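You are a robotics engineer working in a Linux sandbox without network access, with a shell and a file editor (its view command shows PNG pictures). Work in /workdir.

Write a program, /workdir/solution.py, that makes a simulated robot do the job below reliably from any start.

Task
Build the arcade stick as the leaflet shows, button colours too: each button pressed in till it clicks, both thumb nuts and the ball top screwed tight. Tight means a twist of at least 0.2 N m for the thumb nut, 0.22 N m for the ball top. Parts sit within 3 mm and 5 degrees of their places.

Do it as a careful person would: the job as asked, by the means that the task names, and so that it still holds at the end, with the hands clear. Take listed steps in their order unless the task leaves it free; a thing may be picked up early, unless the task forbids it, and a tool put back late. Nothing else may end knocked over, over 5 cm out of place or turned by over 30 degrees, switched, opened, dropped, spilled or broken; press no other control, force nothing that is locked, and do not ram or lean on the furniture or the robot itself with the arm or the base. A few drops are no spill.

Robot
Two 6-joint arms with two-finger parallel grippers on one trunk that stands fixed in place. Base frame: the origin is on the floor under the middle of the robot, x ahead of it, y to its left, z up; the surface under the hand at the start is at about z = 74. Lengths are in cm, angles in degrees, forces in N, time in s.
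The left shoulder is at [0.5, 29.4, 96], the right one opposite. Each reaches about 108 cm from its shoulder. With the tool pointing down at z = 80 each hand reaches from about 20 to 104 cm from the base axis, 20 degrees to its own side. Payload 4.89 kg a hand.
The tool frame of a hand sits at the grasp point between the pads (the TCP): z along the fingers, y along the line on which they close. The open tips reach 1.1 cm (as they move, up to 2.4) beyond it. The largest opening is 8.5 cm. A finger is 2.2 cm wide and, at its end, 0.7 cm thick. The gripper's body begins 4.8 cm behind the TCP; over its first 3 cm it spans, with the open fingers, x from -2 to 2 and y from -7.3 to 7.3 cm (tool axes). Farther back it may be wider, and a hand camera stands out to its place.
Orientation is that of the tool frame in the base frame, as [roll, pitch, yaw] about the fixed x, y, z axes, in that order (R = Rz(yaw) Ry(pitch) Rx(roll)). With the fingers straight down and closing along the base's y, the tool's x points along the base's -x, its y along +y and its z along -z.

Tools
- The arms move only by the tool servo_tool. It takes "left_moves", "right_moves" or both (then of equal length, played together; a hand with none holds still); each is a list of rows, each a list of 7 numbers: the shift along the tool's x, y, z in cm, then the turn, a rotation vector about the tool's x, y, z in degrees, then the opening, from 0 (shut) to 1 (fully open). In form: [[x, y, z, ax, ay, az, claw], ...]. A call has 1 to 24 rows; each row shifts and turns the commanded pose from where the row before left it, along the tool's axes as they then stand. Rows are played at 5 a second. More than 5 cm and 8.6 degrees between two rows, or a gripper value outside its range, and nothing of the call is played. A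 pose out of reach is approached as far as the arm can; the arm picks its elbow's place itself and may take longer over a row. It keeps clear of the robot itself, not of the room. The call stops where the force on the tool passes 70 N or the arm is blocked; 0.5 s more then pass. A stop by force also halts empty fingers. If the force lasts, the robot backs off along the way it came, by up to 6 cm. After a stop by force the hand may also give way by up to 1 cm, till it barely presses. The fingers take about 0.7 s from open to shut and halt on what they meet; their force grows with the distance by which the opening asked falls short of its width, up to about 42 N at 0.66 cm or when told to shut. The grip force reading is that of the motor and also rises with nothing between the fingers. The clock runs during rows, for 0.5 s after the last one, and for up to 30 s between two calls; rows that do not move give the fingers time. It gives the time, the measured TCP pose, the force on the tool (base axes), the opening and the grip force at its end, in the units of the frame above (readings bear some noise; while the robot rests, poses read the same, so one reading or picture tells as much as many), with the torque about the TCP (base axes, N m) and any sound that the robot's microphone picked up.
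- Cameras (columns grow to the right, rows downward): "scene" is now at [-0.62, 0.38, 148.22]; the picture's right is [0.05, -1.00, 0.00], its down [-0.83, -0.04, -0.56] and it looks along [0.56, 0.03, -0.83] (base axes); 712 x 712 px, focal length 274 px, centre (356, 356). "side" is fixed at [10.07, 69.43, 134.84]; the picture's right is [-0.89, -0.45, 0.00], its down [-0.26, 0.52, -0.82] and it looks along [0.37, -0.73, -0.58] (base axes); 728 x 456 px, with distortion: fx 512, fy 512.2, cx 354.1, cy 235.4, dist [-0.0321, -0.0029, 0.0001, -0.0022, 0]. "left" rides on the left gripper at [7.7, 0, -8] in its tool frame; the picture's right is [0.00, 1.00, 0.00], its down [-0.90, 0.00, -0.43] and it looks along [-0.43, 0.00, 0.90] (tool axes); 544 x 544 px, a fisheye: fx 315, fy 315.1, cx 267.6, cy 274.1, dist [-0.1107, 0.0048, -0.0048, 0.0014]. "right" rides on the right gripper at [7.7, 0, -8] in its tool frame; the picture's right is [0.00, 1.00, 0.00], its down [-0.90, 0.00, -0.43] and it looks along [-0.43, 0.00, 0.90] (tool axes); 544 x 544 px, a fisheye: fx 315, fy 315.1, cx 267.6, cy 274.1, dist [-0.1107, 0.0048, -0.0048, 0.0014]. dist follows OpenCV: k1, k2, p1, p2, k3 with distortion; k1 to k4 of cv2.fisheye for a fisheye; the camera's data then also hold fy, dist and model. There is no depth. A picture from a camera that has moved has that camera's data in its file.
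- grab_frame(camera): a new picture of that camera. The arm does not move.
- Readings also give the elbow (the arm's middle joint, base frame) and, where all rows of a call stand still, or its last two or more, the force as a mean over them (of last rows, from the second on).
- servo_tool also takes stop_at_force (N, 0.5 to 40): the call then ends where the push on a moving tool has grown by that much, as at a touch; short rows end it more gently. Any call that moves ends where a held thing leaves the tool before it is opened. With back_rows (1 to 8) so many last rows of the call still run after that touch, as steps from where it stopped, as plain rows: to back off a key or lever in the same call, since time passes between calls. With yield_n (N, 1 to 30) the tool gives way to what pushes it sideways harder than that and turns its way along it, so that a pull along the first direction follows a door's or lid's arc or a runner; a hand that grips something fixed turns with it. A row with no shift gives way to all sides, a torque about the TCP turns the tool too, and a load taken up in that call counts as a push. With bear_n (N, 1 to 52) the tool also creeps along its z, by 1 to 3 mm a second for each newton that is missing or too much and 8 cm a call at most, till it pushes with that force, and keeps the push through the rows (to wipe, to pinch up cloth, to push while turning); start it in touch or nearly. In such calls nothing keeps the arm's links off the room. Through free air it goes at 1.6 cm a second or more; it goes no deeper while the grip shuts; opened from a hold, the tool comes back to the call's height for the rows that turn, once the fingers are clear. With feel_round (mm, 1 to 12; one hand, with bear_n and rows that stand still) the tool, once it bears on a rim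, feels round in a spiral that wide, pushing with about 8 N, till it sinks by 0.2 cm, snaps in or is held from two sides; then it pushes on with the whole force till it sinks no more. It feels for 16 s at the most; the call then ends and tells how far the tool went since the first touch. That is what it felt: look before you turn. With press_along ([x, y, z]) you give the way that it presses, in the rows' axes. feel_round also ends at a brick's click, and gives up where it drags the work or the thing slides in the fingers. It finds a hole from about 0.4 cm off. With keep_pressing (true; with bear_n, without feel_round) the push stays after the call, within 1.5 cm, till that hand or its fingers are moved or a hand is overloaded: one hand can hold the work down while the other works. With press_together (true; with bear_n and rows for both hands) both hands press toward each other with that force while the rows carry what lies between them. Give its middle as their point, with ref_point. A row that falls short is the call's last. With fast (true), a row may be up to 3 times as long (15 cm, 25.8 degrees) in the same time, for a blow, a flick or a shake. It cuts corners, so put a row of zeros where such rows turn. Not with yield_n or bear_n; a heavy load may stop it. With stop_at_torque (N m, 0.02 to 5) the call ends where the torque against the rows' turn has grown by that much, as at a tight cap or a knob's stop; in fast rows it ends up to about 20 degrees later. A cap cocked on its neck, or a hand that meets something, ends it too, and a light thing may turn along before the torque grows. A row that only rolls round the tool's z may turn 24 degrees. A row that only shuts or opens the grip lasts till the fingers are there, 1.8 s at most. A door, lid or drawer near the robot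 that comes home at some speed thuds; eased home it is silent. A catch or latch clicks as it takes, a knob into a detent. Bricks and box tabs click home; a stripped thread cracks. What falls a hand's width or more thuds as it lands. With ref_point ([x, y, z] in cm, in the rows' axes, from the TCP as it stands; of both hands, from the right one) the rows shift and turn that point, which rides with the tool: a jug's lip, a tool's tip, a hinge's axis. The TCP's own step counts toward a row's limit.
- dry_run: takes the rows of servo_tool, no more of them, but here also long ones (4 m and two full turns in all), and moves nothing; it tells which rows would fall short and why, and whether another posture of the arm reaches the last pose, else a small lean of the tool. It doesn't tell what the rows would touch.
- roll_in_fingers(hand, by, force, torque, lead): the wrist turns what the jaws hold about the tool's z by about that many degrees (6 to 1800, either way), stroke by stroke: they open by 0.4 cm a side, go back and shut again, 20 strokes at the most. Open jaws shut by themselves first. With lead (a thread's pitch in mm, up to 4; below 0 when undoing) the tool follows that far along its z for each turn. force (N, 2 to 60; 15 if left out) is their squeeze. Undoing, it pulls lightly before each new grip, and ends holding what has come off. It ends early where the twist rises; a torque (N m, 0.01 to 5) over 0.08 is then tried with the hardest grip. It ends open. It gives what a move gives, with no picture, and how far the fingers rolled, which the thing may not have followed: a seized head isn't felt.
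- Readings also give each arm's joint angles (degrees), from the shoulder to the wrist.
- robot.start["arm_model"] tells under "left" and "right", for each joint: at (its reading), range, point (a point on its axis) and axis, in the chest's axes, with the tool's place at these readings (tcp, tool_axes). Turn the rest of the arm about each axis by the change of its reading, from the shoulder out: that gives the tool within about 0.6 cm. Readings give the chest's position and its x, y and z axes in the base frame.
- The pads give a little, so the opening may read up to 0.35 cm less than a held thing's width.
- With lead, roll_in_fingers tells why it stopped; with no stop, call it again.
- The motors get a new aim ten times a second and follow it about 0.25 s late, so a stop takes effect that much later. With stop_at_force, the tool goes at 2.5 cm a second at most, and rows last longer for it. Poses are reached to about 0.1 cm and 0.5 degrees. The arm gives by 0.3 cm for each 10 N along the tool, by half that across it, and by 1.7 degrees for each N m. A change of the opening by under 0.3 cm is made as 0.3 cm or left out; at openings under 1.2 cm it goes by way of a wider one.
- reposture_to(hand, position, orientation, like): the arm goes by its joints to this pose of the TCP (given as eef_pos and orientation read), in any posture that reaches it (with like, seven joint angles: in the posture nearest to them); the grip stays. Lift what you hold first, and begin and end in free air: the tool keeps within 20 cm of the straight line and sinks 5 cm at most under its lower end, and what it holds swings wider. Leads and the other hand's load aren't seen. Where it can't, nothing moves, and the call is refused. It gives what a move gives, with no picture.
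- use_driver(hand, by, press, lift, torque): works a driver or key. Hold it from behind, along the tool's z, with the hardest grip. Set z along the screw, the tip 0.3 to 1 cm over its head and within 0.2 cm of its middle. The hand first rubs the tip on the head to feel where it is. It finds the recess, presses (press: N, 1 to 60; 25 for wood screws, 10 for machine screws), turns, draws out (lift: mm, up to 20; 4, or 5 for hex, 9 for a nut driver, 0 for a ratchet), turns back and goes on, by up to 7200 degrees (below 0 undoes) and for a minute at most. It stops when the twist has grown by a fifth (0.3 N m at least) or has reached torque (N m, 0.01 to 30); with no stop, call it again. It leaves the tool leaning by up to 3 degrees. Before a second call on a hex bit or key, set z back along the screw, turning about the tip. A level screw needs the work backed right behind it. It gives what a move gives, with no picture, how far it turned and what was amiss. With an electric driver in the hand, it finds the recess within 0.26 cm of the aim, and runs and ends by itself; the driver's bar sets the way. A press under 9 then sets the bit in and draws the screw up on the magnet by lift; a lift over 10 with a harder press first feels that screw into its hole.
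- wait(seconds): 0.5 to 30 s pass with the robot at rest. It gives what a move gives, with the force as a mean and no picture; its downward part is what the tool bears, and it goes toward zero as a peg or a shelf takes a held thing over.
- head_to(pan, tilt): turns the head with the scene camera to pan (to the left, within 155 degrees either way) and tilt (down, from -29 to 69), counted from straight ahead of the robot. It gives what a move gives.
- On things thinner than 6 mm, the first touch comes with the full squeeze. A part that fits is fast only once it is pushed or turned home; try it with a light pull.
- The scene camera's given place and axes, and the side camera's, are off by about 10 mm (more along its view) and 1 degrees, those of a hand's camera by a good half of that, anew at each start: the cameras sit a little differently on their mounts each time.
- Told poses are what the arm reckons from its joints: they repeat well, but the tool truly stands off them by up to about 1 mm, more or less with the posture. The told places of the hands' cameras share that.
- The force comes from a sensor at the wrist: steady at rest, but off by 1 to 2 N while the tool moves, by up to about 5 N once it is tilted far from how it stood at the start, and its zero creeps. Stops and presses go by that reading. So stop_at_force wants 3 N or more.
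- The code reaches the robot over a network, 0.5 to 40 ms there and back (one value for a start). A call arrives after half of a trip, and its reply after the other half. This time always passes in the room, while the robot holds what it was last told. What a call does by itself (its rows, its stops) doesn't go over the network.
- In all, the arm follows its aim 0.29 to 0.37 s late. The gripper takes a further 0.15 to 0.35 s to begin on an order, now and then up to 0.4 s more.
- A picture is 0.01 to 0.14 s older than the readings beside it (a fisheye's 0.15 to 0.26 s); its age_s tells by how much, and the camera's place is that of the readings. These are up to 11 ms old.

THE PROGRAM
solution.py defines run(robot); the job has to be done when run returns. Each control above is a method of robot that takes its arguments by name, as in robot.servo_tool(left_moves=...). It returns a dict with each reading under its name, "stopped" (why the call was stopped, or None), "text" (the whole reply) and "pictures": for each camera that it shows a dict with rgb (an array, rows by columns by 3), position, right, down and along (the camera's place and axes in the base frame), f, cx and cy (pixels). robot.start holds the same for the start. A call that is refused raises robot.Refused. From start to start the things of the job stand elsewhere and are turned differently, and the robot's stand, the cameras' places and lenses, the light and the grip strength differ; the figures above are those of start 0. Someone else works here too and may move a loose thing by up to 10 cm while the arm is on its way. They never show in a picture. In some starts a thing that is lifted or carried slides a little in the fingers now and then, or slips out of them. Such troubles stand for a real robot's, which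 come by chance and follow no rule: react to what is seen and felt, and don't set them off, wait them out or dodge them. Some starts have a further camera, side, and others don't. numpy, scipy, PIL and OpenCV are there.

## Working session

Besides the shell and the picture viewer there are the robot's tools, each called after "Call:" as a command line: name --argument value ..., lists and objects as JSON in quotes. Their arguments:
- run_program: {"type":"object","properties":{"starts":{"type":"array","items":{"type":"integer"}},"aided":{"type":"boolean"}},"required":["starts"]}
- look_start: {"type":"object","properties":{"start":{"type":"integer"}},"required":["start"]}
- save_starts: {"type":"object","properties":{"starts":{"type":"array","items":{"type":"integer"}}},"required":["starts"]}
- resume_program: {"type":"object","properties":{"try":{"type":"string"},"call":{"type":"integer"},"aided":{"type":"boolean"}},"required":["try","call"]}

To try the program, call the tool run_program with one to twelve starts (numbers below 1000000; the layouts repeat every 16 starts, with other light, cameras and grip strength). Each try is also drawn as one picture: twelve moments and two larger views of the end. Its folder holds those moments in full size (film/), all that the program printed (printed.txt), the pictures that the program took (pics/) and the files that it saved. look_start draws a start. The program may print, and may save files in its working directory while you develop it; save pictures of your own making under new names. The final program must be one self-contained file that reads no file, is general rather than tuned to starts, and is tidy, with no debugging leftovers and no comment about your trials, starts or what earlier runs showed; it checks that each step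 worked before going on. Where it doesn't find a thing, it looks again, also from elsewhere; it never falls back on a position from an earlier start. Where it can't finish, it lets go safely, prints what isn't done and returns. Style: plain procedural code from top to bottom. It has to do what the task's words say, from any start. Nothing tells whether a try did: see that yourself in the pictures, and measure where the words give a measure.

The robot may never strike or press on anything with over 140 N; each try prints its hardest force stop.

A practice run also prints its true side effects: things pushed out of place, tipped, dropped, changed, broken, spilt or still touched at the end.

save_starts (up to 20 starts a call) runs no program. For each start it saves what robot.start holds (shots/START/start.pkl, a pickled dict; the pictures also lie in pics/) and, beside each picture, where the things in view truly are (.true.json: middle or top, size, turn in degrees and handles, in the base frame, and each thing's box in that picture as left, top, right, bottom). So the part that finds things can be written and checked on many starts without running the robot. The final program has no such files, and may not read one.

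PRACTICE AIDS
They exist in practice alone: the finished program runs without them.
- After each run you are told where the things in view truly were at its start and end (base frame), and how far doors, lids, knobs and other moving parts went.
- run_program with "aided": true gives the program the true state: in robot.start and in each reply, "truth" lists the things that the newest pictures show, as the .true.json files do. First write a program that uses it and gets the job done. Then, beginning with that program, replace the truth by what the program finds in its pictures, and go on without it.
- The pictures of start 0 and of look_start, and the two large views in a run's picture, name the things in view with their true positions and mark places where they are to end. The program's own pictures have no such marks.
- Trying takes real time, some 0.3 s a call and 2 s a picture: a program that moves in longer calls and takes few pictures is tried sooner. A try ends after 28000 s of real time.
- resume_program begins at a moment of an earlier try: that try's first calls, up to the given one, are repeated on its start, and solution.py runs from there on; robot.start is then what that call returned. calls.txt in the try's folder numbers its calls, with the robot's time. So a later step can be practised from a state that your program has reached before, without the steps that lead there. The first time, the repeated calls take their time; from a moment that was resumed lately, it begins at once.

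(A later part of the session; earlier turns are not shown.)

```bash
cd /workdir && cat src/90_run.py src/dev_hooks.py src/50_bench.py
```

```text
def park(arm, bench):
    place = point_of(bench.case, -46 if arm.side == "left" else 30, -8, HIGH - CASE_HEIGHT)
    travel(arm, pose(place, tool_rotation(facing(bench))), place[2], gap=FULL_GAP)


def recover(arm, bench):
    """Puts back what the hand holds, as a last resort right below, and lifts the open hand."""
    for attempt in range(4):
        try:
            if arm.held and attempt < 2:
                put_down(arm, bench)
                return
            if arm.held:
                feel_down(arm, arm.tray + 1.5, 4, 0.4)
            bench.hints = bench.hints or [arm.aim.pos]
            if arm.held or arm.aim.pos[2] < arm.tray + CRUISE - 0.5:
                release(arm, min(FULL_GAP, max(arm.claw * FULL_GAP, reading(arm, "finger_gap") + 0.7)))
            return
        except (RuntimeError, arm.robot.Refused) as trouble:
            print(f"While clearing the hand: {trouble}")


def run(robot):
    left, right, bench = new_arm(robot, "left"), new_arm(robot, "right"), new_bench()
    steps = [("find the case and the top panel", left, get_bearings, ()),
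             ("lever unit", left, mount_in_case, (LEVER,)),
             ("encoder board", left, mount_in_case, (BOARD,)),
             ("top panel", left, mount_panel, ()),
             ("clear the way", left, park, ()),
             ("find the small parts", right, take_over, ())]
    steps += [("thumb nut", right, screw_on, (NUT, "yellow", stud, 1.3, 0.7, 0.28)) for stud in STUDS]
    steps += [(f"{colour} button", right, mount_button, (colour, place)) for colour, place in BUTTONS]
    steps += [("check the buttons", right, press_all_buttons, ()),
              ("shaft sleeve", right, mount_sleeve, ()),
              ("dust washer", right, mount_washer, ()),
              ("ball top", right, lambda arm, _: screw_on(arm, bench, BALL, "red", bench.shaft, 5.0, 4.3, 0.3), ()),
              ("clear the way", right, park, ())]
    for number, (name, arm, step, details) in enumerate(steps):
        bench.hints, bench.started = [], False
        for _ in range(5):
            try:
                step(arm, bench, *details)
                break
            except (RuntimeError, robot.Refused) as trouble:
                print(f"{name}: {trouble}")
                recover(arm, bench)
        else:
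            print("Not done:", ", ".join(later[0] for later in steps[number:]))
            return
    print("The arcade stick is built.")


# ================================================================ development hooks
import json as _json, sys as _sys, time as _time, pickle as _pickle
cv2.setNumThreads(1)
_STD=('eef_pos','orientation','contact_force','torque','finger_gap','finger_force','joint angles','elbow','chest','head pan','joints allow','mean force')
_LOG=[]; _N={'call':0,'pic':0,'t':0,'truth':{}, 't0':_time.time()}
def dlog(*a):
    if not _LOG: _LOG.append(open('log.txt','a'))
    _print(*a,file=_LOG[0],flush=True)
def fp(p):
    if p is None: return 'None'
    s='%s rv%s'%(np.round(p.pos,2).tolist(),np.round(rotation_vector(p.rot),1).tolist())
    if hasattr(p,'support'): s+=' sup %.2f n%d'%(p.support,p.count)
    return s
def _stack():
    f=_sys._getframe(2);n=[]
    while f and f.f_code.co_name!='run':
        if f.f_code.co_name not in('play','<listcomp>','<genexpr>','wrapped','inner'): n.append(f.f_code.co_name)
        f=f.f_back
    return '<'.join(n[:3])
class _Proxy:
    def __init__(s,robot): s._r=robot; s.start=robot.start; s.Refused=robot.Refused; _truth(robot.start)
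    def __getattr__(s,name):
        fn=getattr(s._r,name)
        def wrapped(**k):
            _N['call']+=1
            try: r=fn(**k)
            except Exception as e:
                dlog('#%d'%_N['call'],name,'RAISED',repr(e)[:300]); raise
            _N['last']=r
            if name=='dry_run': ('short' in r['text'] or _N['call']<4) and dlog('#%d'%_N['call'],'dry',_stack(),r['text'][:130].replace('\n',' | ')); return r
            if name!='grab_frame':
                h=k.get('hand') or ('left' if 'left_moves' in k else 'right')
                extra=[l for l in r['text'].split('\n') if l.strip() and not l.startswith('t:') and not any(x in l.split(':')[0] for x in _STD)]
                ex=' | '.join(extra).replace('the force on the tool changed by as much as was asked; the commanded pose now lies on the row\'s line, as far along as the tool got','TOUCH')
                o={a:b for a,b in k.items() if not a.endswith('_moves') and a!='hand'}
                _N['t']=r['t']
                dlog('#%d %.0f/%.0f %s %s'%(_N['call'],r['t'],_time.time()-_N['t0'],h[0].upper(),_stack()),o or '',r[h+'_eef_pos'],r[h+'_orientation'],'F',r[h+'_contact_force'],'Tz',r[h+'_torque'][2],'g',r[h+'_finger_gap'],r[h+'_finger_force'],ex)
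            _truth(r)
            return r
        return wrapped
def _truth(r):
    new=[]
    for t in r.get('truth') or []:
        key=(t['name'],tuple(t['centre']),t['yaw'],t['tilt'])
        if key not in _N['truth']: _N['truth'][key]=1; new.append('%s %s y%.0f t%.0f'%(t['name'].replace(' arcade button',''),t['centre'],t['yaw'],t['tilt']))
    if new: dlog('      TRUTH','; '.join(new))
_look=look
def look(arm):
    v=_look(arm); _N['pic']+=1; v.id=_N['pic']
    d=dict(vars(v)); d['rgb']=None; d['mount']=arm.mount; d['side']=arm.side; d['tray']=arm.tray; d['truth']=_N['last'].get('truth'); d['where']=_stack()
    d={k:(vars(x) if isinstance(x,SimpleNamespace) else x) for k,x in d.items()}
    _pickle.dump(d,open('views.pk','ab'))
    dlog('#%d'%_N['call'],'    pic',v.id,d['where'])
    return v
def _logged(name,fmt,skip=()):
    fn=globals()[name]
    def inner(*a,**k):
        caller=_sys._getframe(1).f_code.co_name
        t=_time.process_time(); r=fn(*a,**k)
        if caller not in skip: dlog('        =',name,'<'+caller,fmt(r,a),'%.1fs'%(_time.process_time()-t))
        return r
    globals()[name]=inner
_logged('recognise',lambda r,a:'want %s near %s: '%(a[3],np.round(a[1][:2],1))+('None' if r is None else '%s %s %s tilt %.0f'%(r.colour,r.shape.name,fp(r),tilt_of(r))))
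_logged('find_flat',lambda r,a:a[1].name+' '+fp(r))
_logged('fit_flat',lambda r,a:a[1].name+' '+fp(r)+' d%s'%np.round(r.pos-a[2].pos,2).tolist(),('<listcomp>','find_flat'))
_logged('fit_edges',lambda r,a:fp(r)+' d%s'%np.round(r.pos-a[2].pos,2).tolist(),('<listcomp>','fit_flat','fit_round','fit_held'))
_logged('fit_held',lambda r,a:fp(r)+' d%s'%np.round(r.pos-a[2].pos,2).tolist())
_logged('calibrate',lambda r,a:fp(r)+' mount %s'%np.round(a[0].mount,2).tolist())
_logged('choose_grip',lambda r,a:fp(r[0])+' gap %.1f room %.2f cost %.1f'%(r[1],room(obstacles(a[0],a[1]),*r),r[0].cost))
_logged('find_leaflet',lambda r,a:seen_from(a[1].case,r[[0,-1]]).round(1).tolist())
_logged('find_hole',lambda r,a:r)
_logged('work_spot',lambda r,a:r)
_logged('touch_height',lambda r,a:'%.2f off %.2f'%(r,r-a[1][2]))
_logged('insert',lambda r,a:'%.2f goal %.2f enough %.2f'%(r,a[1],a[2]))
def _snapped(name):
    fn=globals()[name]
    def inner(arm,bench,*a):
        _pickle.dump(dict(call=_N['call'],step=name,bench=bench,arm={k:v for k,v in vars(arm).items() if k not in('robot','reply')}),open('states.pk','ab'))
        dlog('#%d'%_N['call'],'STEP',name,[getattr(x,'name',x) for x in a[:3]])
        return fn(arm,bench,*a)
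    globals()[name]=inner
for _n in('mount_in_case','mount_panel','take_over','screw_on','mount_button','mount_sleeve','mount_washer'): _snapped(_n)
_print=print
def print(*a):
    dlog('!!!!',*a); _print('[#%d]'%_N['call'],*a)
_run=run
def run(robot):
    try: _run(_Proxy(robot))
    except Exception as e:
        import traceback; dlog(traceback.format_exc()); print('CRASH',repr(e)[:200])
    print('cpu %.0f s, real %.0f s'%(_time.process_time(),_time.time()-_N['t0']))
# ---------------------------------------------------------------- what lies where

WRIST_BOXES = np.array([((-4.3, -4.5, -30.0), (4.3, 4.5, -7.8)), ((2.0, -2.5, -10.5), (9.7, 2.5, -6.5))])
LEAFLET_SLOPE = 0.53
SURVEYS = [[(-14, -13), (5, -13), (26, -13), (28, 11), (4, 12)],
           [(16, 4), (34, 6), (34, -14), (16, -14), (-3, -14), (-26, -12), (-26, 10), (-8, 10), (2, 2)]]
LEFT_PLACES = [(-20, -14), (-3, -16), (12, -14), (-28, -4), (-24, 8), (14, 2)]


def new_bench():
    """blobs are the patches of colour seen so far, fitted what stands on the panel, ruled_out the
    places already looked at in vain, and hints the places to look at first. started tells that the
    present step's part has been left at its place."""
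    fitted = [SimpleNamespace(place=stud, radius=0.4, top=1.2) for stud in STUDS]
    return SimpleNamespace(case=None, panel=None, closed=False, fitted=fitted, shaft=LEVER_PLACE, blobs=[],
                           ruled_out=[], hints=[], started=False, leaflet=np.empty((0, 3)), snags=np.empty((0, 3)))


def facing(bench):
    """The tool's yaw with the camera toward the front of the case."""
    return heading(bench.case.rot[:, 1])


def post(place, bottom, top, radius):
    return np.vstack([circle(place[0], place[1], z, r, 0)[::2, :3]
                      for z in np.arange(top, bottom, -0.9) for r in (radius, radius / 2)])


def obstacles(arm, bench):
    """Points on everything that the hand has to keep clear of."""
    case = [rectangle(0, 0, z, *CASE_HALF, 0, 0.5)[:, :3] for z in np.arange(0, -CASE_HEIGHT, -0.9)]
    case += [post(thing.place, 0, thing.top, thing.radius) for thing in bench.fitted]
    case += [post(place, -CASE_HEIGHT, -1.5, 0.45) for place in TRAY_HANDLES]
    points = [(np.vstack(case) + PANEL_THICKNESS * UP) @ bench.case.rot.T + bench.case.pos, bench.leaflet, bench.snags]
    if not bench.closed and not (arm.held and arm.held.shape is PANEL):
        points.append(PANEL.outline[:, :3] @ bench.panel.rot.T + bench.panel.pos)
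    return np.vstack(points + [post(blob.pos, arm.tray - 0.5, arm.tray + 3, min(blob.radius + 0.1, 1.75))
                               for blob in bench.blobs if not over_case(bench, blob.pos)])


def room(points, tool, gap):
    """How far the hand stays from the nearest of the points; below 0 it hits one."""
    local = seen_from(tool, points[np.linalg.norm(points - tool.pos, axis=1) < 24])
    boxes = np.vstack([hand_boxes(gap), WRIST_BOXES])
    beyond = np.maximum(boxes.min(1)[:, None] - local, local - boxes.max(1)[:, None])
    return (np.linalg.norm(np.maximum(beyond, 0), axis=2) + np.minimum(beyond.max(2), 0)).min(initial=10)


def off_the_wall(bench, tool):
    """Whether the forearm keeps clear of the wall at the table's right end."""
    return seen_from(bench.case, point_of(tool, 0, 0, -24))[0] < 50


def over_case(bench, pos, margin=0.0):
    return np.all(np.abs(seen_from(bench.case, pos)[..., :2]) < np.add(CASE_HALF, margin), axis=-1)


def find_leaflet(views, bench, cell=0.3):
    """Points on the leaflet: the leaning plane behind the case on which the views agree."""
    def on_plane(x, foot, height):
        local = np.stack([x, foot + LEAFLET_SLOPE * height, height - CASE_HEIGHT - TRAY_THICKNESS], -1)
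        return local @ bench.case.rot.T + bench.case.pos

    xs, feet, agreement = np.arange(-40, 40, cell), np.arange(9, 26, 0.4), []
    x, height = np.meshgrid(xs, np.arange(3.5, 17, cell))
    for foot in feet:
        prints = []
        for view in views:
            pixels = project(view, on_plane(x, foot, height))
            grey = sample(view.rgb, pixels).mean(2)
            fine = cv2.GaussianBlur(grey, (0, 0), 0.8) - cv2.GaussianBlur(grey, (0, 0), 3)
            prints.append(fine / np.sqrt(cv2.GaussianBlur(fine ** 2, (0, 0), 3) + 16) * in_picture(view, pixels))
        agreement.append((np.sum(prints, 0) ** 2 - np.sum(np.square(prints), 0)).mean(0) / 2)
    agreement = np.minimum(cv2.blur(np.array(agreement), (9, 1)), 1.0) - 0.35
    found = []
    for middle in feet[8:-8]:
        for slope in np.arange(-0.26, 0.27, 0.02):
            line = middle + slope * xs
            total = np.cumsum(agreement[np.abs(line - feet[:, None]).argmin(0), np.arange(len(xs))])
            last = (total - np.minimum.accumulate(total)).argmax()
            first = total[:last + 1].argmin()
            found.append((total[last] - total[first], middle, slope, xs[first], xs[last]))
    _, middle, slope, left, right = max(found)
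    if right - left < 15:
        middle, slope, left, right = 12.0, 0.0, -25.0, 25.0     # not seen: keep off the whole back
    x, height = np.meshgrid(np.arange(right + 1, min(left, right - 44) - 1, -0.8), np.arange(0, 28, 0.8))
    return on_plane(x, middle + slope * x - 0.4, height).reshape(-1, 3)


def note_blobs(arm, bench, view):
    """Adds the view's patches of colour that may be loose parts on the table or on the panel."""
    level, top = arm.tray + 1.5, bench.case.pos[2] + 1.2
    for blob in find_blobs(view, np.array([*view.tool.pos[:2], level]), (21, 21)):
        sight = blob.pos + np.linspace(0, 1, 30)[:, None] * (view.pos - blob.pos)
        x, y, _ = seen_from(bench.case, blob.pos)
        if not (abs(x) < 48 and -28.5 < y < 26) or np.any(level_distance(bench.leaflet, blob.pos) < 1):
            continue
        if not np.any(over_case(bench, sight, 0.4) & (sight[:, 2] < top)):
            if bench.closed or np.any(np.abs(seen_from(bench.panel, blob.pos)[:2]) > np.add(CASE_HALF, 0.8)):
                bench.blobs.append(blob)
        elif bench.closed:
            blob.pos = on_level(view, project(view, blob.pos), top)
            local = seen_from(bench.case, blob.pos)[:2]
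            if over_case(bench, blob.pos) and all(level_distance(local, thing.place) > 1.8 for thing in bench.fitted):
                bench.blobs.append(blob)


def forget_blobs(bench, pos, radius):
    bench.blobs = [blob for blob in bench.blobs if level_distance(blob.pos, pos) > radius]


def survey(arm, bench, stations, turn=0):
    bench.blobs, bench.ruled_out, views = [], [], []
    for x, y in stations:
        target = pose(point_of(bench.case, x, y, 14), tool_rotation(facing(bench) + turn))
        if reaches(arm, target):
            travel(arm, target, target.pos[2], gap=FULL_GAP)
            views.append(look(arm))
    if not len(bench.leaflet):
        bench.leaflet = find_leaflet(views, bench)
    for view in views:
        note_blobs(arm, bench, view)


def stations_over(arm, place, height, turns):
    """Poses over a place, or as near it as the arm gets, with the wrist turned by these angles."""
    for shift in (0, 2, 4, 6, 9, -3, -6, -9):
        over = np.array([*(place[:2] + shift * unit(unit(place[:2] - arm.base) + [1, 0])), arm.tray + height])
        yaws = sorted(natural_yaw(arm, over) + np.array(turns), key=lambda yaw: abs(yaw - yaw_and_lean(arm, arm.aim)[0]))
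        stations = [pose(over, tool_rotation(yaw)) for yaw in yaws]
        if reaches(arm, *stations):
            return stations
    return []


def look_closely(arm, bench, place):
    """Two views of a place from different sides."""
    views = []
    for station in stations_over(arm, place, CRUISE + 1.5 * over_case(bench, place), (-35, 35)):
        travel(arm, station, station.pos[2], gap=FULL_GAP)
        views.append(look(arm))
    forget_blobs(bench, place, 7.5)
    known = bench.blobs
    bench.blobs = []
    for view in views:
        note_blobs(arm, bench, view)
    bench.blobs = known + [blob for blob in bench.blobs if level_distance(blob.pos, place) < 13]
    return views


def likely_places(bench, shape, colour):
    """Where the part may lie, the likeliest place first."""
    tint = {"black": ("black", "grey"), "yellow": ("yellow", "white") if shape is NUT else ("yellow",)}.get(colour, (colour,))
    blobs = [blob for blob in bench.blobs if blob.colour in tint]
    places = []
    for blob in blobs:
        mates = [mate for mate in blobs if level_distance(mate.pos, blob.pos) < 1.5]
        weights = [np.exp(-((mate.radius - 0.93 * shape.radius) / 0.3) ** 2) / (1 if mate.colour == tint[0] else 2) + 0.02
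                   for mate in mates]
        pos = np.average([mate.pos for mate in mates], axis=0, weights=weights)
        x, y, _ = seen_from(bench.case, pos)
        off_tray = max(0, abs(x) - 38, y - 13, -y - 24)
        places.append((max(weights) * min(len(mates), 3) ** 0.5 / (1 + off_tray / 2 + 3 * over_case(bench, pos)), pos))
    return [pos for _, pos in sorted(places, key=lambda place: -place[0])
            if all(level_distance(pos, other) > 1.7 or seen not in (shape.name + colour, "")
                   for other, seen in bench.ruled_out)]


def is_fitted(bench, part):
    local = seen_from(bench.panel, part.pos)
    return any(level_distance(local, thing.place) < 0.6 and abs(thing.radius - part.shape.radius) < 0.01
               for thing in bench.fitted)


def find_round(arm, bench, shape, colour):
    """Looks for the part at the likely places, and surveys the table anew when they run out."""
    for stations, turn in [(None, 0), (SURVEYS[0], 0), (SURVEYS[1], 0), (SURVEYS[0] + SURVEYS[1], 50)]:
        if stations:
            survey(arm, bench, stations, turn)
        for _ in range(6):
            places = [bench.hints.pop()] if bench.hints else likely_places(bench, shape, colour)
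            if not places:
                break
            views = look_closely(arm, bench, places[0])
            near = next((pos for pos in likely_places(bench, shape, colour) if level_distance(pos, places[0]) < 2.5), places[0])
            ground = bench.panel.pos[2] if over_case(bench, near) else arm.tray
            part = views and recognise(views, near, ground, colour, over_case(bench, near))
            if part and part.shape is shape and part.colour == colour and not is_fitted(bench, part):
                settle(arm, bench, part, ground, views)
                return part
            bench.ruled_out += [(pos, shape.name + colour) for pos in (places[0], near)]
    require(False, f"no {colour} {shape.name} was found")


def settle(arm, bench, part, ground, views):
    """Completes a found part: the level of the ground round it, and which way a ball's hole faces."""
    lowest = part.pos[2] - resting_height(part.shape, part.rot[:, 2])
    levels = [ground] if over_case(bench, part.pos) else [ground, ground - TRAY_THICKNESS, ground + part.shape.stand]
    foot = min(levels, key=lambda level: abs(level - lowest))
    part.ground = min(ground, foot)
    if abs(foot - lowest) < 0.25:
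        part.pos[2] += foot - lowest
    forget_blobs(bench, part.pos, max(part.shape.radius, part.shape.half) + 0.5)
    if part.shape is BALL:
        hole = find_hole(arm, bench, part, views)
        part.rot = np.eye(3) if hole is None else rotation(swing(UP, -hole))


def find_hole(arm, bench, ball, views):
    """Looks for the ball's hole from above, then from all sides; unseen, it faces down."""
    holes = [hole for hole in (hole_in_ball(view, ball) for view in views) if hole is not None]
    points = obstacles(arm, bench)
    for turn in (-120, -40, 40, 120):
        station = viewpoint(ball.pos, 19, natural_yaw(arm, ball.pos) + turn, -22)
        if not holes and room(points, station, FULL_GAP) > 1 and off_the_wall(bench, station) and reaches(arm, station):
            travel(arm, station, arm.tray + CRUISE)
            holes = [hole for hole in [hole_in_ball(look(arm), ball)] if hole is not None]
    return unit(np.sum(holes, 0)) if holes else None


def find_in_view(arm, shape, places, height, yaw, barred=None):
    """Looks for a flat part from over each place in turn, and returns it once it is right below."""
    places = [np.array(place[:2], float) for place in places]
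    for _ in range(len(places) + 4):
        if not places:
            break
        place = places.pop(0)
        for station in stations_over(arm, place, height, [wrap(yaw - natural_yaw(arm, place))]):
            travel(arm, station, station.pos[2], gap=FULL_GAP)
            view = look(arm)
            part = find_flat(view, shape, on_level(view, view.centre, arm.tray + shape.height), 6 + 0.7 * height,
                             barred=barred)
            if part and level_distance(part.pos, place) < 0.5 * height - 2:
                return part
            if part:
                places.insert(0, part.pos[:2])
    require(False, f"the {shape.name} was not found")
```

```bash
cd /workdir && cat src/30_camera.py src/35_flat.py
```

```text
# ---------------------------------------------------------------- pictures

def mounted(view, mount):
    """The view with the camera's told place corrected for how it sits on its mount."""
    corrected = SimpleNamespace(**vars(view))
    corrected.pos = view.told.pos + view.told.rot @ mount[:3]
    corrected.rot = view.told.rot @ rotation(mount[3:])
    return corrected


def look(arm):
    picture = arm.robot.grab_frame(camera=arm.side)["pictures"][arm.side]
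    told = pose(picture["position"], np.transpose([picture["right"], picture["down"], picture["along"]]))
    view = SimpleNamespace(rgb=np.asarray(picture["rgb"], np.uint8), told=told, dist=picture["dist"],
                           focal=np.array([picture["f"], picture["fy"]]),
                           centre=np.array([picture["cx"], picture["cy"]]),
                           tool=tool_pose(arm), gap=reading(arm, "finger_gap"))
    return mounted(view, arm.mount)


def viewpoint(target, distance, yaw, pitch=0.0):
    """The tool pose that puts the target in the middle of the hand's picture."""
    rot = tool_rotation(yaw, pitch)
    return pose(target - rot @ (CAMERA_LOOK * distance + CAMERA_PLACE), rot)


def lens(view, theta):
    k, t = view.dist, theta * theta
    return 1 + t * (k[0] + t * (k[1] + t * (k[2] + t * k[3])))


def project(view, points):
    q = (points - view.pos) @ view.rot
    radius = np.hypot(q[..., 0], q[..., 1]) + 1e-9
    theta = np.minimum(np.arctan2(radius, q[..., 2]), 1.3)
    return view.centre + view.focal * q[..., :2] * (theta * lens(view, theta) / radius)[..., None]


def rays(view, pixels):
    q = (np.asarray(pixels, float) - view.centre) / view.focal
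    theta = bent = np.linalg.norm(q, axis=-1)
    for _ in range(10):
        theta = bent / lens(view, theta)
    return np.concatenate([unit(q) * np.sin(theta)[..., None], np.cos(theta)[..., None]], -1) @ view.rot.T


def on_level(view, pixels, z):
    direction = rays(view, pixels)
    return view.pos + direction * ((z - view.pos[2]) / np.minimum(direction[..., 2], -0.05))[..., None]


def in_picture(view, pixels):
    size = np.array(view.rgb.shape[1::-1])
    inside = np.all((pixels > 4) & (pixels < size - 5), axis=-1)
    return inside & (np.linalg.norm((pixels - view.centre) / view.focal, axis=-1) < 0.87)


def sample(image, pixels):
    pixels = pixels.astype(np.float32)
    return cv2.remap(image, pixels[..., 0], pixels[..., 1], cv2.INTER_LINEAR)


def level_grid(centre, half, cell):
    """Points on a level plane; rows run along the base's y, columns along its x."""
    xs, ys = (np.arange(-int(h / cell), int(h / cell) + 1) * cell for h in half)
    return np.stack([*np.meshgrid(xs + centre[0], ys + centre[1]), np.full((len(ys), len(xs)), centre[2])], -1)


# ---------------------------------------------------------------- finding things by their edges
# An outline is a list of edge points; each row holds the point, the direction in which one
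# leaves the face there, the edge's tangent, and whether the face is brighter (1) or darker (-1)
# than what lies beyond, or either (0).

def outline_rows(points, outward, polarity):
    return np.column_stack([points, outward, np.cross(UP, outward), np.full(len(points), polarity)])


def circle(x, y, z, radius, polarity, hole=False):
    a = np.linspace(0, 2 * np.pi, int(14 + 18 * radius), endpoint=False)
    radial = np.column_stack([np.cos(a), np.sin(a), 0 * a])
    return outline_rows([x, y, z] + radius * radial, -radial if hole else radial, polarity)


def rectangle(x, y, z, half_x, half_y, polarity, spacing=0.3):
    sides = []
    for outward, distance, length in [((1, 0), half_x, half_y), ((-1, 0), half_x, half_y),
                                      ((0, 1), half_y, half_x), ((0, -1), half_y, half_x)]:
        outward = np.array([*outward, 0.0])
        along = np.linspace(0.15 - length, length - 0.15, int(2 * length / spacing) + 1)[:, None]
        points = [x, y, z] + distance * outward + along * np.cross(UP, outward)
        sides.append(outline_rows(points, np.tile(outward, (len(points), 1)), polarity))
    return np.vstack(sides)


def projected_edges(view, edges, frame):
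    """The edge points in the picture, their outward normals there, and which of them are in sight."""
    points = edges[:, :3] @ frame.rot.T + frame.pos
    pixels = project(view, points)
    normals = unit(project(view, points + 0.01 * edges[:, 6:9] @ frame.rot.T) - pixels)[:, ::-1] * [1, -1]
    outward = project(view, points + 0.01 * edges[:, 3:6] @ frame.rot.T) - pixels
    normals *= np.where((outward * normals).sum(1) < 0, -1, 1)[:, None]
    return pixels, normals, in_picture(view, pixels) & ~behind_hand(view, points)


def edge_field(image):
    """Edge direction at each pixel as a complex number of twice its angle; weak edges count less."""
    image = cv2.GaussianBlur(image.astype(np.float32), (0, 0), 0.8)
    gx, gy = (cv2.Sobel(image, cv2.CV_32F, *order, scale=1 / 8) for order in ((1, 0), (0, 1)))
    weight = 1 / ((gx ** 2 + gy ** 2).sum(2) + 40)
    real, imaginary = (cv2.GaussianBlur(f.sum(2) * weight, (0, 0), 0.8) for f in (gx ** 2 - gy ** 2, 2 * gx * gy))
    return real + 1j * imaginary


def edge_offsets(view, pixels, normals, polarity, reach):
    """For each pixel, how far along its normal the best step in colour lies, and how high it is."""
    steps = np.arange(-reach - 1.5, reach + 1.6, 0.5)
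    line, image = pixels[:, None] + steps[:, None] * normals[:, None], view.rgb.astype(np.float32)
    profile = np.mean([sample(image, line + normals[:, None, ::-1] * [aside, -aside]) for aside in (-1, 0, 1)], 0)

    def rise(values):
        change = values[:, :-4] - values[:, 4:]
        return np.where(polarity[:, None] == 0, np.sqrt((change ** 2).mean(2)), polarity[:, None] * change.mean(2))

    height = rise(profile)
    score = height if reach > 2 else rise((profile / 255) ** 2.2)     # blur is even only in linear light
    best = score[:, 1:-1].argmax(1) + 1
    rows = np.arange(len(best))
    before, peak, after = score[rows, best - 1], score[rows, best], score[rows, best + 1]
    fine = np.clip(0.5 * (before - after) / np.minimum(before - 2 * peak + after, -1e-9), -1, 1)
    return steps[best + 2] + 0.5 * fine, np.where(peak >= np.maximum(before, after), height[rows, best], 0)


def nudged(frame, change):
    return pose(frame.pos + change[:3], rotation(change[3:]) @ frame.rot)


def fit_edges(views, edges_of, start, spread, reaches, contrast=8):
    """Refines a pose till its edges lie on those of the pictures. spread tells how far each of
    x, y, z and the three turns may be off. The result's support is the share of edges found."""
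    change, stiffness = np.zeros(6), 1 / np.maximum(np.array(spread, float), 1e-3) ** 2
    for reach in reaches:
        frame, matches = nudged(start, change), []
        for view in views:
            edges = edges_of(view, frame)
            pixels, normals, seen = projected_edges(view, edges, frame)
            if seen.any():
                offset, height = edge_offsets(view, pixels[seen], normals[seen], edges[seen, 9], reach)
                goal = (pixels[seen] * normals[seen]).sum(1) + offset
                matches.append((view, edges[seen, :3], normals[seen], goal, height > contrast))
        if not matches:
            return SimpleNamespace(pos=start.pos, rot=start.rot, support=0.0, count=0)

        def misses(trial):
            f = nudged(start, trial)
            return np.concatenate([(project(v, p @ f.rot.T + f.pos) * n).sum(1) - g for v, p, n, g, _ in matches])

        found = np.concatenate([m[4] for m in matches])
        miss = misses(change)
        slopes = np.column_stack([(misses(change + 0.01 * e) - miss) / 0.01 for e in np.eye(6)])
        step, scale = np.zeros(6), max(0.4, reach / 4)
        for _ in range(6):
            weighted = slopes.T * (found / (1 + ((miss + slopes @ step) / scale) ** 2) / (3 * scale) ** 2)
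            step = -np.linalg.solve(weighted @ slopes + np.diag(stiffness), weighted @ miss + stiffness * change)
        change = change + step
    frame = nudged(start, change)
    good = found & (np.abs(misses(change)) < 1.0)
    return SimpleNamespace(pos=frame.pos, rot=frame.rot, support=good.mean(), count=int(good.sum()))


def match_outline(view, outline, centre, half, yaws, cell, barred=None):
    """Searches a level area for a flat outline, but not at the places for which barred holds.
    Returns the best poses, the best first."""
    margin = int(np.linalg.norm(outline[:, :2], axis=1).max() / cell) + 1
    grid = level_grid(centre, np.add(half, margin * cell), cell)
    pixels = project(view, grid)
    field = edge_field(sample(view.rgb, pixels)) * in_picture(view, pixels)
    if barred:
        field[barred(grid)] = 0
    found = []
    for yaw in yaws:
        points, normals = outline[:, :3] @ spin(yaw).T, outline[:, 3:6] @ spin(yaw).T
        cells = tuple((np.round(points[:, 1::-1] / cell).astype(int) + margin).T)
        kernel = np.zeros((2 * margin + 1, 2 * margin + 1), complex)
        np.add.at(kernel, cells, (normals[:, :2] @ [1, 1j]) ** 2)
        score = sum(cv2.matchTemplate(np.float32(part(field)), np.float32(part(kernel)), cv2.TM_CCORR)
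                    for part in (np.real, np.imag))
        _, best, _, (column, row) = cv2.minMaxLoc(score)
        found.append((best, yaw, grid[row + margin, column + margin]))
    poses = []
    for _, yaw, pos in sorted(found, key=lambda f: -f[0]):
        if all(np.linalg.norm(pos - p.pos) > 1.5 or abs(wrap(yaw - heading(p.rot[:, 0]))) > 20 for p in poses):
            poses.append(pose(pos, spin(yaw)))
    return poses[:5]


def hand_boxes(gap):
    """The hand as boxes in the tool frame, each given by two opposite corners."""
    tip, half = tip_reach(gap), gap / 2
    boxes = []
    for s in (1, -1):
        boxes += [((-1.12, s * half, tip - 2.0), (1.12, s * (half + 0.75), tip)),
                  ((-1.12, s * half, tip - 3.8), (1.12, s * (half + 1.4), tip - 2.0)),
                  ((-1.9, s * max(half - 0.1, 0), tip - 5.6), (1.9, s * (half + 3.2), tip - 3.8)),
                  ((-2.0, s * min(half, 1.0 + half / 2), -6.0), (2.0, s * 7.3, tip - 5.6))]
    return np.array(boxes + [((-2.0, -7.3, -7.8), (2.0, 7.3, -4.8))])


def behind_hand(view, points):
    """Which of the points the hand hides from its own camera."""
    eye = (view.pos - view.tool.pos) @ view.tool.rot
    sight = (points - view.pos) @ view.tool.rot
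    ends = (hand_boxes(view.gap)[:, :, None] - eye) / np.where(np.abs(sight) < 1e-6, 1e-6, sight)
    enter, leave = ends.min(1).max(2), ends.max(1).min(2)
    return ((enter < leave + 0.012) & (enter > 0) & (enter < 1)).any(0)


# ---------------------------------------------------------------- flat parts
# A flat part is searched for by the edges at one level of its outline. Its frame lies on its
# upper face, height over what it rests on. Where a wall faces the camera, the edge shows as a
# double line and is left out, unless wall tells how far down that wall the clear edge lies.
# A fit needs a support of least.

def flat_part(name, outlines, height, least, level=0.0, wall=None):
    outline = np.vstack(outlines)
    return SimpleNamespace(name=name, outline=outline, height=height, least=least, level=level, wall=wall,
                           size=np.abs(outline[:, :2]).max(0))


PANEL = flat_part("top panel", [rectangle(0, 0, 0, *CASE_HALF, 1, 0.5), circle(*LEVER_PLACE, 0, 1.2, 1, True)]
                  + [circle(*stud, 0, 0.35, 1, True) for stud in STUDS]
                  + [circle(*place, 0, HOLE_RADIUS[colour], 1, True) for colour, place in BUTTONS], PANEL_ON_RAILS, 0.7)
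CASE = flat_part("case", [rectangle(0, 0, 0, 12.48, 7.99, -1, 0.5), rectangle(*LEVER_PLACE, -3.05, 2.8, 2.8, 1)]
                 + [circle(*stud, 0, 0.69, 1) for stud in STUDS]
                 + [circle(BOARD_PLACE[0] + x, 0, -3.4, 0.48, 1) for x in (-3.4, 3.4)], CASE_HEIGHT, 0.6)
LEVER = flat_part("lever unit", [rectangle(0, 0, 0, 2.625, 2.625, 0, 0.2)], 3.1, 0.8, wall=0.2)
BOARD = flat_part("encoder board", [np.array([row for row in rectangle(0, 0, 0, 4.0, 1.8, 0, 0.2) if abs(row[0]) > 2.9]),
                                    circle(-3.4, 0, 0, 0.28, 0, True), circle(3.4, 0, 0, 0.28, 0, True),
                                    rectangle(-0.7, 0, 0.1, 0.5, 0.5, 0, 0.1), rectangle(1.85, 1.11, 1.0, 0.65, 0.69, 0, 0.15),
                                    rectangle(0, -1.44, 0.8, 2.73, 0.36, 1, 0.2), rectangle(-1.15, 1.44, 0.8, 1.57, 0.36, 1, 0.2)],
                  0.16, 0.77, level=0.8)


def flat_edges(shape, covered=()):
    """A function that gives the part's visible edges for a view and a pose. covered lists the
    (place, radius) of what stands on it."""
    outline = shape.outline
    for place, radius in covered:
        outline = outline[level_distance(outline[:, :2], place) > radius]

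    def edges_of(view, frame):
        walled = (unit(seen_from(frame, view.pos) - outline[:, :3]) * outline[:, 3:6]).sum(1) > 0.05
        if shape.wall is None:
            return outline[~walled]
        return outline - np.outer(walled, shape.wall * np.eye(10)[2])

    return edges_of


def fit_flat(views, shape, start, spread, reaches=(6, 4, 3, 2, 2), covered=()):
    return fit_edges(views, flat_edges(shape, covered), start, spread, reaches)


def find_flat(view, shape, near, reach, yaws=range(0, 360, 4), covered=(), barred=None):
    """The pose of the part within reach of a place and at about its height, or None."""
    edges = shape.outline[np.abs(shape.outline[:, 2] - shape.level) < 0.25]
    guesses = match_outline(view, edges, near + shape.level * UP, (reach, reach), yaws, 0.12 + shape.size[0] / 100, barred)
    spread = [0.6, 0.6, 0.03, 0.1, 0.1, 3] if shape is CASE else [0.6, 0.6, 0.6, 2, 2, 3]
    fits = [fit_flat([view], shape, pose(guess.pos - shape.level * UP, guess.rot), spread, (8, 6, 4, 3, 2, 2), covered)
            for guess in guesses]
    return max((fit for fit in fits if fit.support > shape.least and fit.count > 70),
               key=lambda fit: fit.support, default=None)


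def calibrate(arm, panel):
    """Learns how the camera sits on the hand, from views of the panel and a touch on it.
    Returns the panel's pose."""
    yaw = natural_yaw(arm, panel.pos) / 2
    stations = [pose(panel.pos + 9.5 * UP, tool_rotation(yaw + turn)) for turn in (-70, 0, 70)]
    slanting = [viewpoint(panel.pos, 20, yaw + turn, 27) for turn in (50, 80, 110, 140)]
    stations += [station for station in slanting if reaches(arm, station)][:1] + [viewpoint(panel.pos, 21, yaw, -15)]
    points, sights = PANEL.outline[::4, :3], []
    for station in stations:
        move(arm, station, gap=FULL_GAP)
        view = look(arm)
        fit = find_flat(view, PANEL, panel.pos, 2.5, heading(panel.rot[:, 0]) + np.arange(-6, 7, 2))
        if fit:
            sights.append((view, project(view, points @ fit.rot.T + fit.pos)))
    require(len(sights) >= 4, "the top panel is not where it was seen")

    def misses(x, touched):
        placed = nudged(panel, x[6:])
        return np.concatenate([(project(mounted(view, x[:6]), points @ placed.rot.T + placed.pos) - pixels)
                               [in_picture(view, pixels)].ravel() for view, pixels in sights]
                              + [x[:6], np.full(50, 0 if touched is None else 20 * (placed.pos[2] - touched))])

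    result = least_squares(misses, np.r_[arm.mount, np.zeros(6)], loss="soft_l1", args=(None,))
    spot = point_of(nudged(panel, result.x[6:]), *PANEL_WEB)
    move(arm, pose(spot + 8 * UP, tool_rotation(yaw)), gap=0)
    touched = touch_height(arm, spot, 1.8)
    move(arm, at_height(arm.aim, spot[2] + 9.5))
    result = least_squares(misses, result.x, loss="soft_l1", args=(touched,))
    require(abs(touched - spot[2]) < 1.1 and np.median(np.abs(result.fun)) < 1, "the views of the panel disagree")
    arm.mount = result.x[:6]
    return nudged(panel, result.x[6:])
```

```bash
cd /workdir && cat src/40_blobs.py src/45_round.py; cat tmp/smoke2.py; cat tmp/smoke.py; cat devlib.py; cat lg.sh
```

```text
# ---------------------------------------------------------------- patches of colour

def tints(rgb):
    """For each colour, how strongly each pixel shows it, and from what strength on that counts."""
    r, g, b = np.moveaxis(np.log(rgb.astype(np.float32) + 8), -1, 0)
    return {"red": (np.maximum(r - np.maximum(g, b), 0.1), 0.35),
            "yellow": (np.maximum(np.minimum(r, g) - b, 0.1), 0.2),
            "green": (np.maximum(g - np.maximum(r, b), 0.0), 0.12),
            "blue": (np.maximum(b - g, 0.0), 0.15),
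            "white": (np.minimum(np.minimum(r, g), b), 0.14),
            "grey": (np.minimum(r - b, -0.1), 0.3),
            "black": (-np.maximum(np.maximum(r, g), b), 0.55)}


def standing_out(strength, length):
    """What is left of the strength when all that runs on for this many cells is taken off."""
    ground = []
    for angle in range(0, 180, 15):
        line = np.zeros((2 * (length // 2) + 1,) * 2, np.uint8)
        end = np.round(spin(angle)[:2, 0] * (length // 2)).astype(int)
        cv2.line(line, tuple((length // 2 - end).tolist()), tuple((length // 2 + end).tolist()), 1)
        ground.append(cv2.morphologyEx(strength, cv2.MORPH_OPEN, line))
    return strength - np.max(ground, 0)


def find_blobs(view, centre, half, cell=0.15):
    grid = level_grid(centre, half, cell)
    pixels = project(view, grid)
    image = cv2.GaussianBlur(sample(view.rgb, pixels), (0, 0), 0.9)
    coarse = grid[::4, ::4]
    hidden = behind_hand(view, coarse.reshape(-1, 3)).reshape(coarse.shape[:2])
    hidden = cv2.dilate(cv2.resize(hidden.astype(np.uint8), grid.shape[1::-1]), np.ones((7, 7)))
    seen = in_picture(view, pixels) & (hidden == 0)
    blobs = []
    for colour, (strength, least) in tints(image).items():
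        strength = standing_out(strength, int(8 / cell))
        mask = cv2.morphologyEx(((strength > least) & seen).astype(np.uint8), cv2.MORPH_CLOSE, np.ones((3, 3)))
        cv2.drawContours(mask, cv2.findContours(mask, cv2.RETR_EXTERNAL, cv2.CHAIN_APPROX_SIMPLE)[0], -1, 1, -1)
        depth = cv2.distanceTransform(np.pad(mask, 1), cv2.DIST_L2, 5)[1:-1, 1:-1] * cell
        depth = cv2.GaussianBlur(depth, (0, 0), 0.7) + 0.06
        while depth.max() > (0.45 if colour == "black" else 0.8):
            _, radius, _, (column, row) = cv2.minMaxLoc(depth)
            cv2.circle(depth, (column, row), int((radius + 1.0) / cell), 0, -1)
            blobs.append(SimpleNamespace(colour=colour, pos=grid[row, column], radius=radius))
    return blobs


# ---------------------------------------------------------------- round parts
# A round part's frame lies in its middle, with z along its axis. Its profile lists (z, radius)
# from the bottom up; its rings are circles that show on it within its silhouette.
# A fit needs a support of least. depth is how far below its middle the finger tips go, stand the
# height of the stand that it comes on, and tilts are the poses that it is searched in.

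def round_part(name, profile, rings, least, depth=0.0, stand=0.0, tilts=(0, 20, 40, 62, 83, 140, 180)):
    profile = np.array([(profile[0][0], 0), *profile, (profile[-1][0], 0)])
    radius = profile[:, 1].max()
    return SimpleNamespace(name=name, profile=profile, rings=rings, least=least, depth=depth, stand=stand, tilts=tilts,
                           radius=radius, half=-profile[0, 0], waist=profile[profile[:, 1] > radius - 0.03, 0].mean())


BIG_BUTTON = round_part("button", [(-1.4, 1.33), (-1.18, 1.46), (0.68, 1.46), (0.68, 1.7), (0.78, 1.68), (0.95, 1.4),
                                   (0.95, 1.25), (1.27, 1.24), (1.42, 0.8)], [(1.27, 1.24)], 0.42, -0.1)
SMALL_BUTTON = round_part("small button", [(-1.3, 0.97), (-1.08, 1.15), (0.5, 1.15), (0.5, 1.38), (0.7, 1.36),
                                           (0.7, 0.96), (1.1, 0.94), (1.28, 0.68)], [(1.1, 0.94)], 0.3, -0.05)
NUT = round_part("thumb nut", [(-0.7, 0.6), (-0.4, 0.6), (-0.4, 1.28), (0.48, 1.28), (0.66, 1.19)],
                 [(0.66, 1.19), (0.66, 0.33), (-0.7, 0.33)], 0.58, 0.25)
SLEEVE = round_part("sleeve", [(-1.6, 0.65), (1.6, 0.65)], [(1.6, 0.5), (-1.6, 0.5)], 0.56, -0.3, tilts=(0, 75, 90))
WASHER = round_part("washer", [(-0.1, 1.9), (0.1, 1.9)], [(0.1, 0.71)], 0.6, 0.45, stand=1.0, tilts=(0, 20))
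BALL = round_part("ball top", [(1.75 * np.sin(a), 1.75 * np.cos(a)) for a in np.linspace(-1.3, 1.5, 15)], [], 0.85, 0.8,
                  stand=0.3, tilts=(0,))
SHAFT = round_part("shaft", [(-1.85, 0.45), (0.8, 0.45), (0.8, 0.3), (1.85, 0.3)], [], 0.3)
SHAPES_IN = {"red": [BIG_BUTTON, BALL], "yellow": [BIG_BUTTON, NUT], "green": [BIG_BUTTON], "blue": [BIG_BUTTON],
             "white": [SMALL_BUTTON, NUT], "black": [SMALL_BUTTON, SLEEVE, WASHER]}


def round_edges(shape, floor=0.0):
    """A function that gives the part's visible edges above the floor for a view and a pose."""
    heights, radii = shape.profile.T
    corners = [circle(0, 0, z, r, 0) for z, r in shape.profile[1:-1]]
    rings = [circle(0, 0, z, r, 0) for z, r in shape.rings]
    slopes = np.diff(shape.profile, axis=0)

    def edges_of(view, frame):
        eye, rows = (view.pos - frame.pos) @ frame.rot, list(rings)
        for i, edges in enumerate(corners):
            sight = eye - edges[:, :3]
            below, above = (dz * (sight * edges[:, 3:6]).sum(1) > dr * sight[:, 2] for dz, dr in slopes[i:i + 2])
            if tuple(shape.profile[i + 1]) not in shape.rings:
                rows.append(edges[below != above])
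        for (z, r), (dz, dr) in zip(shape.profile, slopes):
            if dr == 0 and np.hypot(*eye[:2]) > 2 * r:
                for side in (1, -1):
                    outward = spin(heading(eye) + side * np.degrees(np.arccos(r / np.hypot(*eye[:2]))))[:, 0]
                    count = int(dz * np.hypot(*unit(eye)[:2]) / 0.2)
                    rows += [[*(r * outward + h * UP), *outward, *UP, 0] for h in np.linspace(z, z + dz, count + 2)[1:-1]]
        rows = np.vstack(rows)
        sight = rows[:, None, :3] + unit(eye - rows[:, None, :3]) * np.geomspace(0.08, 4, 28)[:, None]
        inside = np.interp(sight[..., 2], heights, radii, 0, 0) - np.hypot(sight[..., 0], sight[..., 1])
        return rows[(inside < 0.02).all(1) & (rows[:, :3] @ frame.rot[2] + frame.pos[2] > floor)]

    return edges_of


def resting_height(shape, axis):
    """How high the part's middle is over its lowest point when its axis points this way."""
    return (shape.profile @ [-axis[2], np.hypot(*axis[:2])]).max()


def fit_round(views, shape, near, ground, least_tilt, sunk=0.0):
    """The pose in which this part, resting near that place or sunk this far into a hole there, best
    explains the pictures, or None. It counts as upright unless a tilt over least_tilt is clearly better."""
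    edges_of, fields = round_edges(shape, ground if sunk else 0), [edge_field(view.rgb) for view in views]
    lifts = (-0.3, 0.0, 0.3) if sunk else sorted({-TRAY_THICKNESS, -0.3, 0.0, shape.stand})
    shifts = np.vstack([level_grid([0, 0, lift], (1.3, 1.3), 0.13).reshape(-1, 3) for lift in lifts])
    guesses = []
    for tilt in shape.tilts:
        for azimuth in np.linspace(0, 360, 1 + int(20 * np.sin(np.radians(tilt))), endpoint=False):
            rot = spin(azimuth) @ rotation([0, tilt, 0])
            frame, score = pose([near[0], near[1], ground - sunk + resting_height(shape, rot[:, 2])], rot), 0
            for view, field in zip(views, fields):
                pixels, normals, seen = projected_edges(view, edges_of(view, frame), frame)
                moved = project(view, frame.pos + shifts) - project(view, frame.pos)
                at = np.clip(np.round(pixels[seen] + moved[:, None]).astype(int), 0, len(field) - 1)
                score = score + (field[at[..., 1], at[..., 0]] @ (normals[seen] @ [1, -1j]) ** 2).real - 0.2 * seen.sum()
            guesses.append((score.max(), pose(frame.pos + shifts[score.argmax()], rot)))
    upright = fit_edges(views, edges_of, guesses[0][1], [0.3, 0.3, 0.3, 0, 0, 0], (5, 4, 3, 3, 2, 2), 6)
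    tilted = [fit_edges(views, edges_of, guess, [0.3, 0.3, 0.3, 10, 10, 10], (4, 3, 3, 2, 2), 6)
              for _, guess in sorted(guesses, key=lambda g: -g[0])[:4]]
    fits = [fit for fit in tilted if tilt_of(fit) > least_tilt and fit.support > max(shape.least, 0.55)]
    fits += [upright] if upright.support > shape.least else []
    for fit in fits:
        fit.shape, fit.score = shape, fit.count * (2 - 1 / fit.support)
    return max(fits, key=lambda fit: fit.score + 45 * (fit is upright), default=None)


def colour_of(views, fit):
    """The colour that most of the part shows."""
    inner, outer = [], []
    for view in views:
        facing = rotation(swing(UP, view.pos - fit.pos))
        radius = 0.4 if fit.shape is SLEEVE else 0.8 * fit.shape.radius
        for found, radii in ((inner, np.linspace(0.5, 1, 4) * radius), (outer, [2.4, 2.8])):
            points = np.vstack([circle(0, 0, 0, r, 0)[:, :3] for r in radii]) @ facing.T + fit.pos
            found.append(sample(view.rgb, project(view, points)[None])[0])
    inner, outer = np.vstack(inner), np.vstack(outer)
    shares = {colour: np.mean(strength > 0.12 + 2 * least) for colour, (strength, least) in tints(inner).items()
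              if colour in ("red", "yellow", "green", "blue")}
    if max(shares.values()) > 0.3:
        return max(shares, key=shares.get)
    return "white" if np.median(inner.max(1)) > 0.8 * np.median(outer.max(1)) else "black"


def recognise(views, near, ground, colour, on_panel):
    """Which of the parts that come in this colour rests near that place, and how, or None."""
    fits = [fit_round(views, shape, near, ground, 55 if shape is SMALL_BUTTON and colour == "black" else 9, sunk)
            for shape in SHAPES_IN[colour] for sunk in ((0, 1.0, 1.8) if on_panel and colour != "black" else (0,))]
    part = max(filter(None, fits), key=lambda fit: fit.score, default=None)
    if part:
        part.colour = colour_of(views, part)
        if part.shape is NUT and part.colour == "white":        # brass that glares
            part.colour = "yellow"
    return part


def hole_in_ball(view, ball):
    """The direction in which the ball's threaded hole faces, if the picture shows it."""
    flat = level_grid([0, 0, 0], (1, 1), 0.04).reshape(-1, 3)
    flat = flat[np.linalg.norm(flat, axis=1) < 0.94]
    flat[:, 2] = np.sqrt(1 - (flat ** 2).sum(1))
    directions = flat @ rotation(swing(UP, view.pos - ball.pos)).T
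    red = sample(view.rgb[..., 0], project(view, ball.pos + 1.7 * directions)[None])[0] + 10.0
    apart = np.degrees(np.arccos(np.clip(directions @ directions.T, -1, 1)))
    spot, ring = apart < 8, (apart > 16) & (apart < 26)
    darkness = (ring @ red / ring.sum(1)) / (spot @ red / spot.sum(1))
    return directions[darkness.argmax()] if darkness.max() > 1.9 else None


# exercises the handling code with made-up parts on the mock robot
import re,os,pickle,numpy as np
src=open('/workdir/tmp/smoke.py').read().split("os.chdir")[0]; exec(src)
import lib
from lib import *
r=Robot(); arm=new_arm(r,'right'); b=new_bench(); b.closed=True
set_panel(b,pose([56,5,79.7],spin(-90)))
def sg(arm,gap):
    arm.claw=gap/8.5; arm.robot.r['right_finger_gap']=gap or W; arm.reply=arm.robot.r; return gap or W
lib.set_gap=sg
for shape in (BIG_BUTTON,SLEEVE,NUT,BALL):
  W=2*shape.radius
  for tilt in (0,17,40,82,150):
    part=pose([40,-20,76],spin(33)@rotation([0,tilt,0])); part.shape=shape; part.ground=74.6
    stand_up(arm,b,part); print(shape.name,tilt,arm.aim.pos.round(1),rotation_vector(arm.aim.rot).round())
print(len(look_closely(arm,b,np.array([30,-30,75.]))))
cg=lib.choose_grip
def c2(arm,b,options,w):
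    P=obstacles(arm,b)
    for o in options: print('   ',round(o.cost,2),yaw_and_lean(arm,o)[0].round(),yaw_and_lean(arm,o)[1].round(),room(P,o,w+1.4).round(2),off_the_wall(b,o),rotation_vector(o.end).round())
    r=cg(arm,b,options,w); print('->',r[0].cost); return r
lib.choose_grip=c2
shape=BIG_BUTTON;W=3.4
for tilt in (40,82):
    part=pose([40,-20,76],spin(33)@rotation([0,tilt,0])); part.shape=shape; part.ground=74.6
    stand_up(arm,b,part)
# mock robot: kinematics only, a fixed picture; catches plumbing errors
import pickle,runpy,os,numpy as np
from scipy.spatial.transform import Rotation as R
st=pickle.load(open('/workdir/shots/0/start.pkl','rb'))
class Robot:
    class Refused(Exception): pass
    def __init__(s): s.start=st; s.r=dict(st)
    def servo_tool(s,**k):
        s.r=dict(s.r,stopped=None,text='')
        for h in('left','right'):
            p=np.array(s.r[h+'_eef_pos']);m=R.from_euler('xyz',s.r[h+'_orientation'],degrees=True)
            for row in k.get(h+'_moves',[]):
                assert np.linalg.norm(row[:3])<=5 and np.linalg.norm(row[3:6])<=8.6
                p=p+m.apply(row[:3]);m=m*R.from_rotvec(row[3:6],degrees=True)
            s.r[h+'_eef_pos']=p.round(2).tolist();s.r[h+'_orientation']=m.as_euler('xyz',degrees=True).round(1).tolist()
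        return s.r
    def grab_frame(s,camera): return s.r
    def dry_run(s,**k):
        assert all(len(v)<=24 for v in k.values()); return dict(text="every row is in reach")
os.chdir('/workdir/tmp/smoke')
for f in os.listdir('.'): os.remove(f)
runpy.run_path('/workdir/solution.py')['run'](Robot())
import pickle,json,glob,os,numpy as np,cv2
from types import SimpleNamespace
def views(d):
    metas=[(f,json.load(open(f))) for f in sorted(glob.glob(d+'/pics/*.json')) if 'true' not in f and not os.path.basename(f).startswith('000') and ('left' in f or 'right' in f)]
    out={};f=open(d+'/views.pk','rb');k=0
    while True:
        try: v=pickle.load(f)
        except EOFError: break
        for n in('told','tool'): v[n]=SimpleNamespace(**v[n])
        for j in range(k,len(metas)):
            if np.allclose(metas[j][1]['position'],v['told'].pos,atol=2e-3):
                v['file']=metas[j][0][:-4]+'png';k=j+1;break
        else: continue
        out[v['id']]=SimpleNamespace(**v)
    return out
def ld(v):
    if v.rgb is None: v.rgb=np.ascontiguousarray(cv2.imread(v.file)[...,::-1])
    return v
def save(n,im): cv2.imwrite(n,np.ascontiguousarray(im[...,::-1]) if im.ndim==3 else im)
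def tile(ims,cols):
    ims=list(ims)
    while len(ims)%cols: ims.append(0*ims[0])
    return np.vstack([np.hstack(ims[i:i+cols]) for i in range(0,len(ims),cols)])
def label(im,t):
    im=np.ascontiguousarray(im);cv2.putText(im,str(t),(3,13),0,.45,(0,0,0),3);cv2.putText(im,str(t),(3,13),0,.45,(255,255,0));return im
def bright(im,g=.75): return (255*(im/255.)**g).astype(np.uint8)
if __name__=='__main__':
    import sys
    V=views(sys.argv[1]);cols=int(sys.argv[2]);sc=float(sys.argv[3]);b=list(map(int,sys.argv[4].split(',')))
    save('tmp/a.png',tile([label(cv2.resize(bright(ld(V[int(i)]).rgb[::-1,::-1][b[1]:b[3],b[0]:b[2]]),None,fx=sc,fy=sc,interpolation=cv2.INTER_CUBIC),i) for i in sys.argv[5:]],cols))
#!/bin/sh
# lg.sh RUN START FROM TO [width]: log between two call numbers, compacted
awk -v a=$3 -v b=$4 '/^#/{n=substr($1,2)+0} n>=a&&n<=b' runs/$1_start$2/log.txt | grep -v "${NO:-TRUTH}" | sed -e 's/  */ /g' -e 's/, /,/g' -e "s/{'stop_at_force': \([0-9]*\)}/s\1/" -e 's/stopped in row \([0-9]*\) ([a-z]* hand): TOUCH/TOUCH\1/' -e 's/ Tz -\?0\.0[0-1]\? / /' -e 's/ 0\.[0-9]s$//' -e 's/\[-\?1\(80\.0\|79\.[5-9]\),-\?0\.[0-5],\(-\?[0-9]*\)\.[0-9]\]/y\2/' -e 's/F \[-\?[01]\.[0-9],-\?[01]\.[0-9],-\?[01]\.[0-9]\] //' -e 's/^\(#[0-9]*\) \([0-9]*\)\/[0-9]* /\1 \2 /' | cut -c1-${5:-260}
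```

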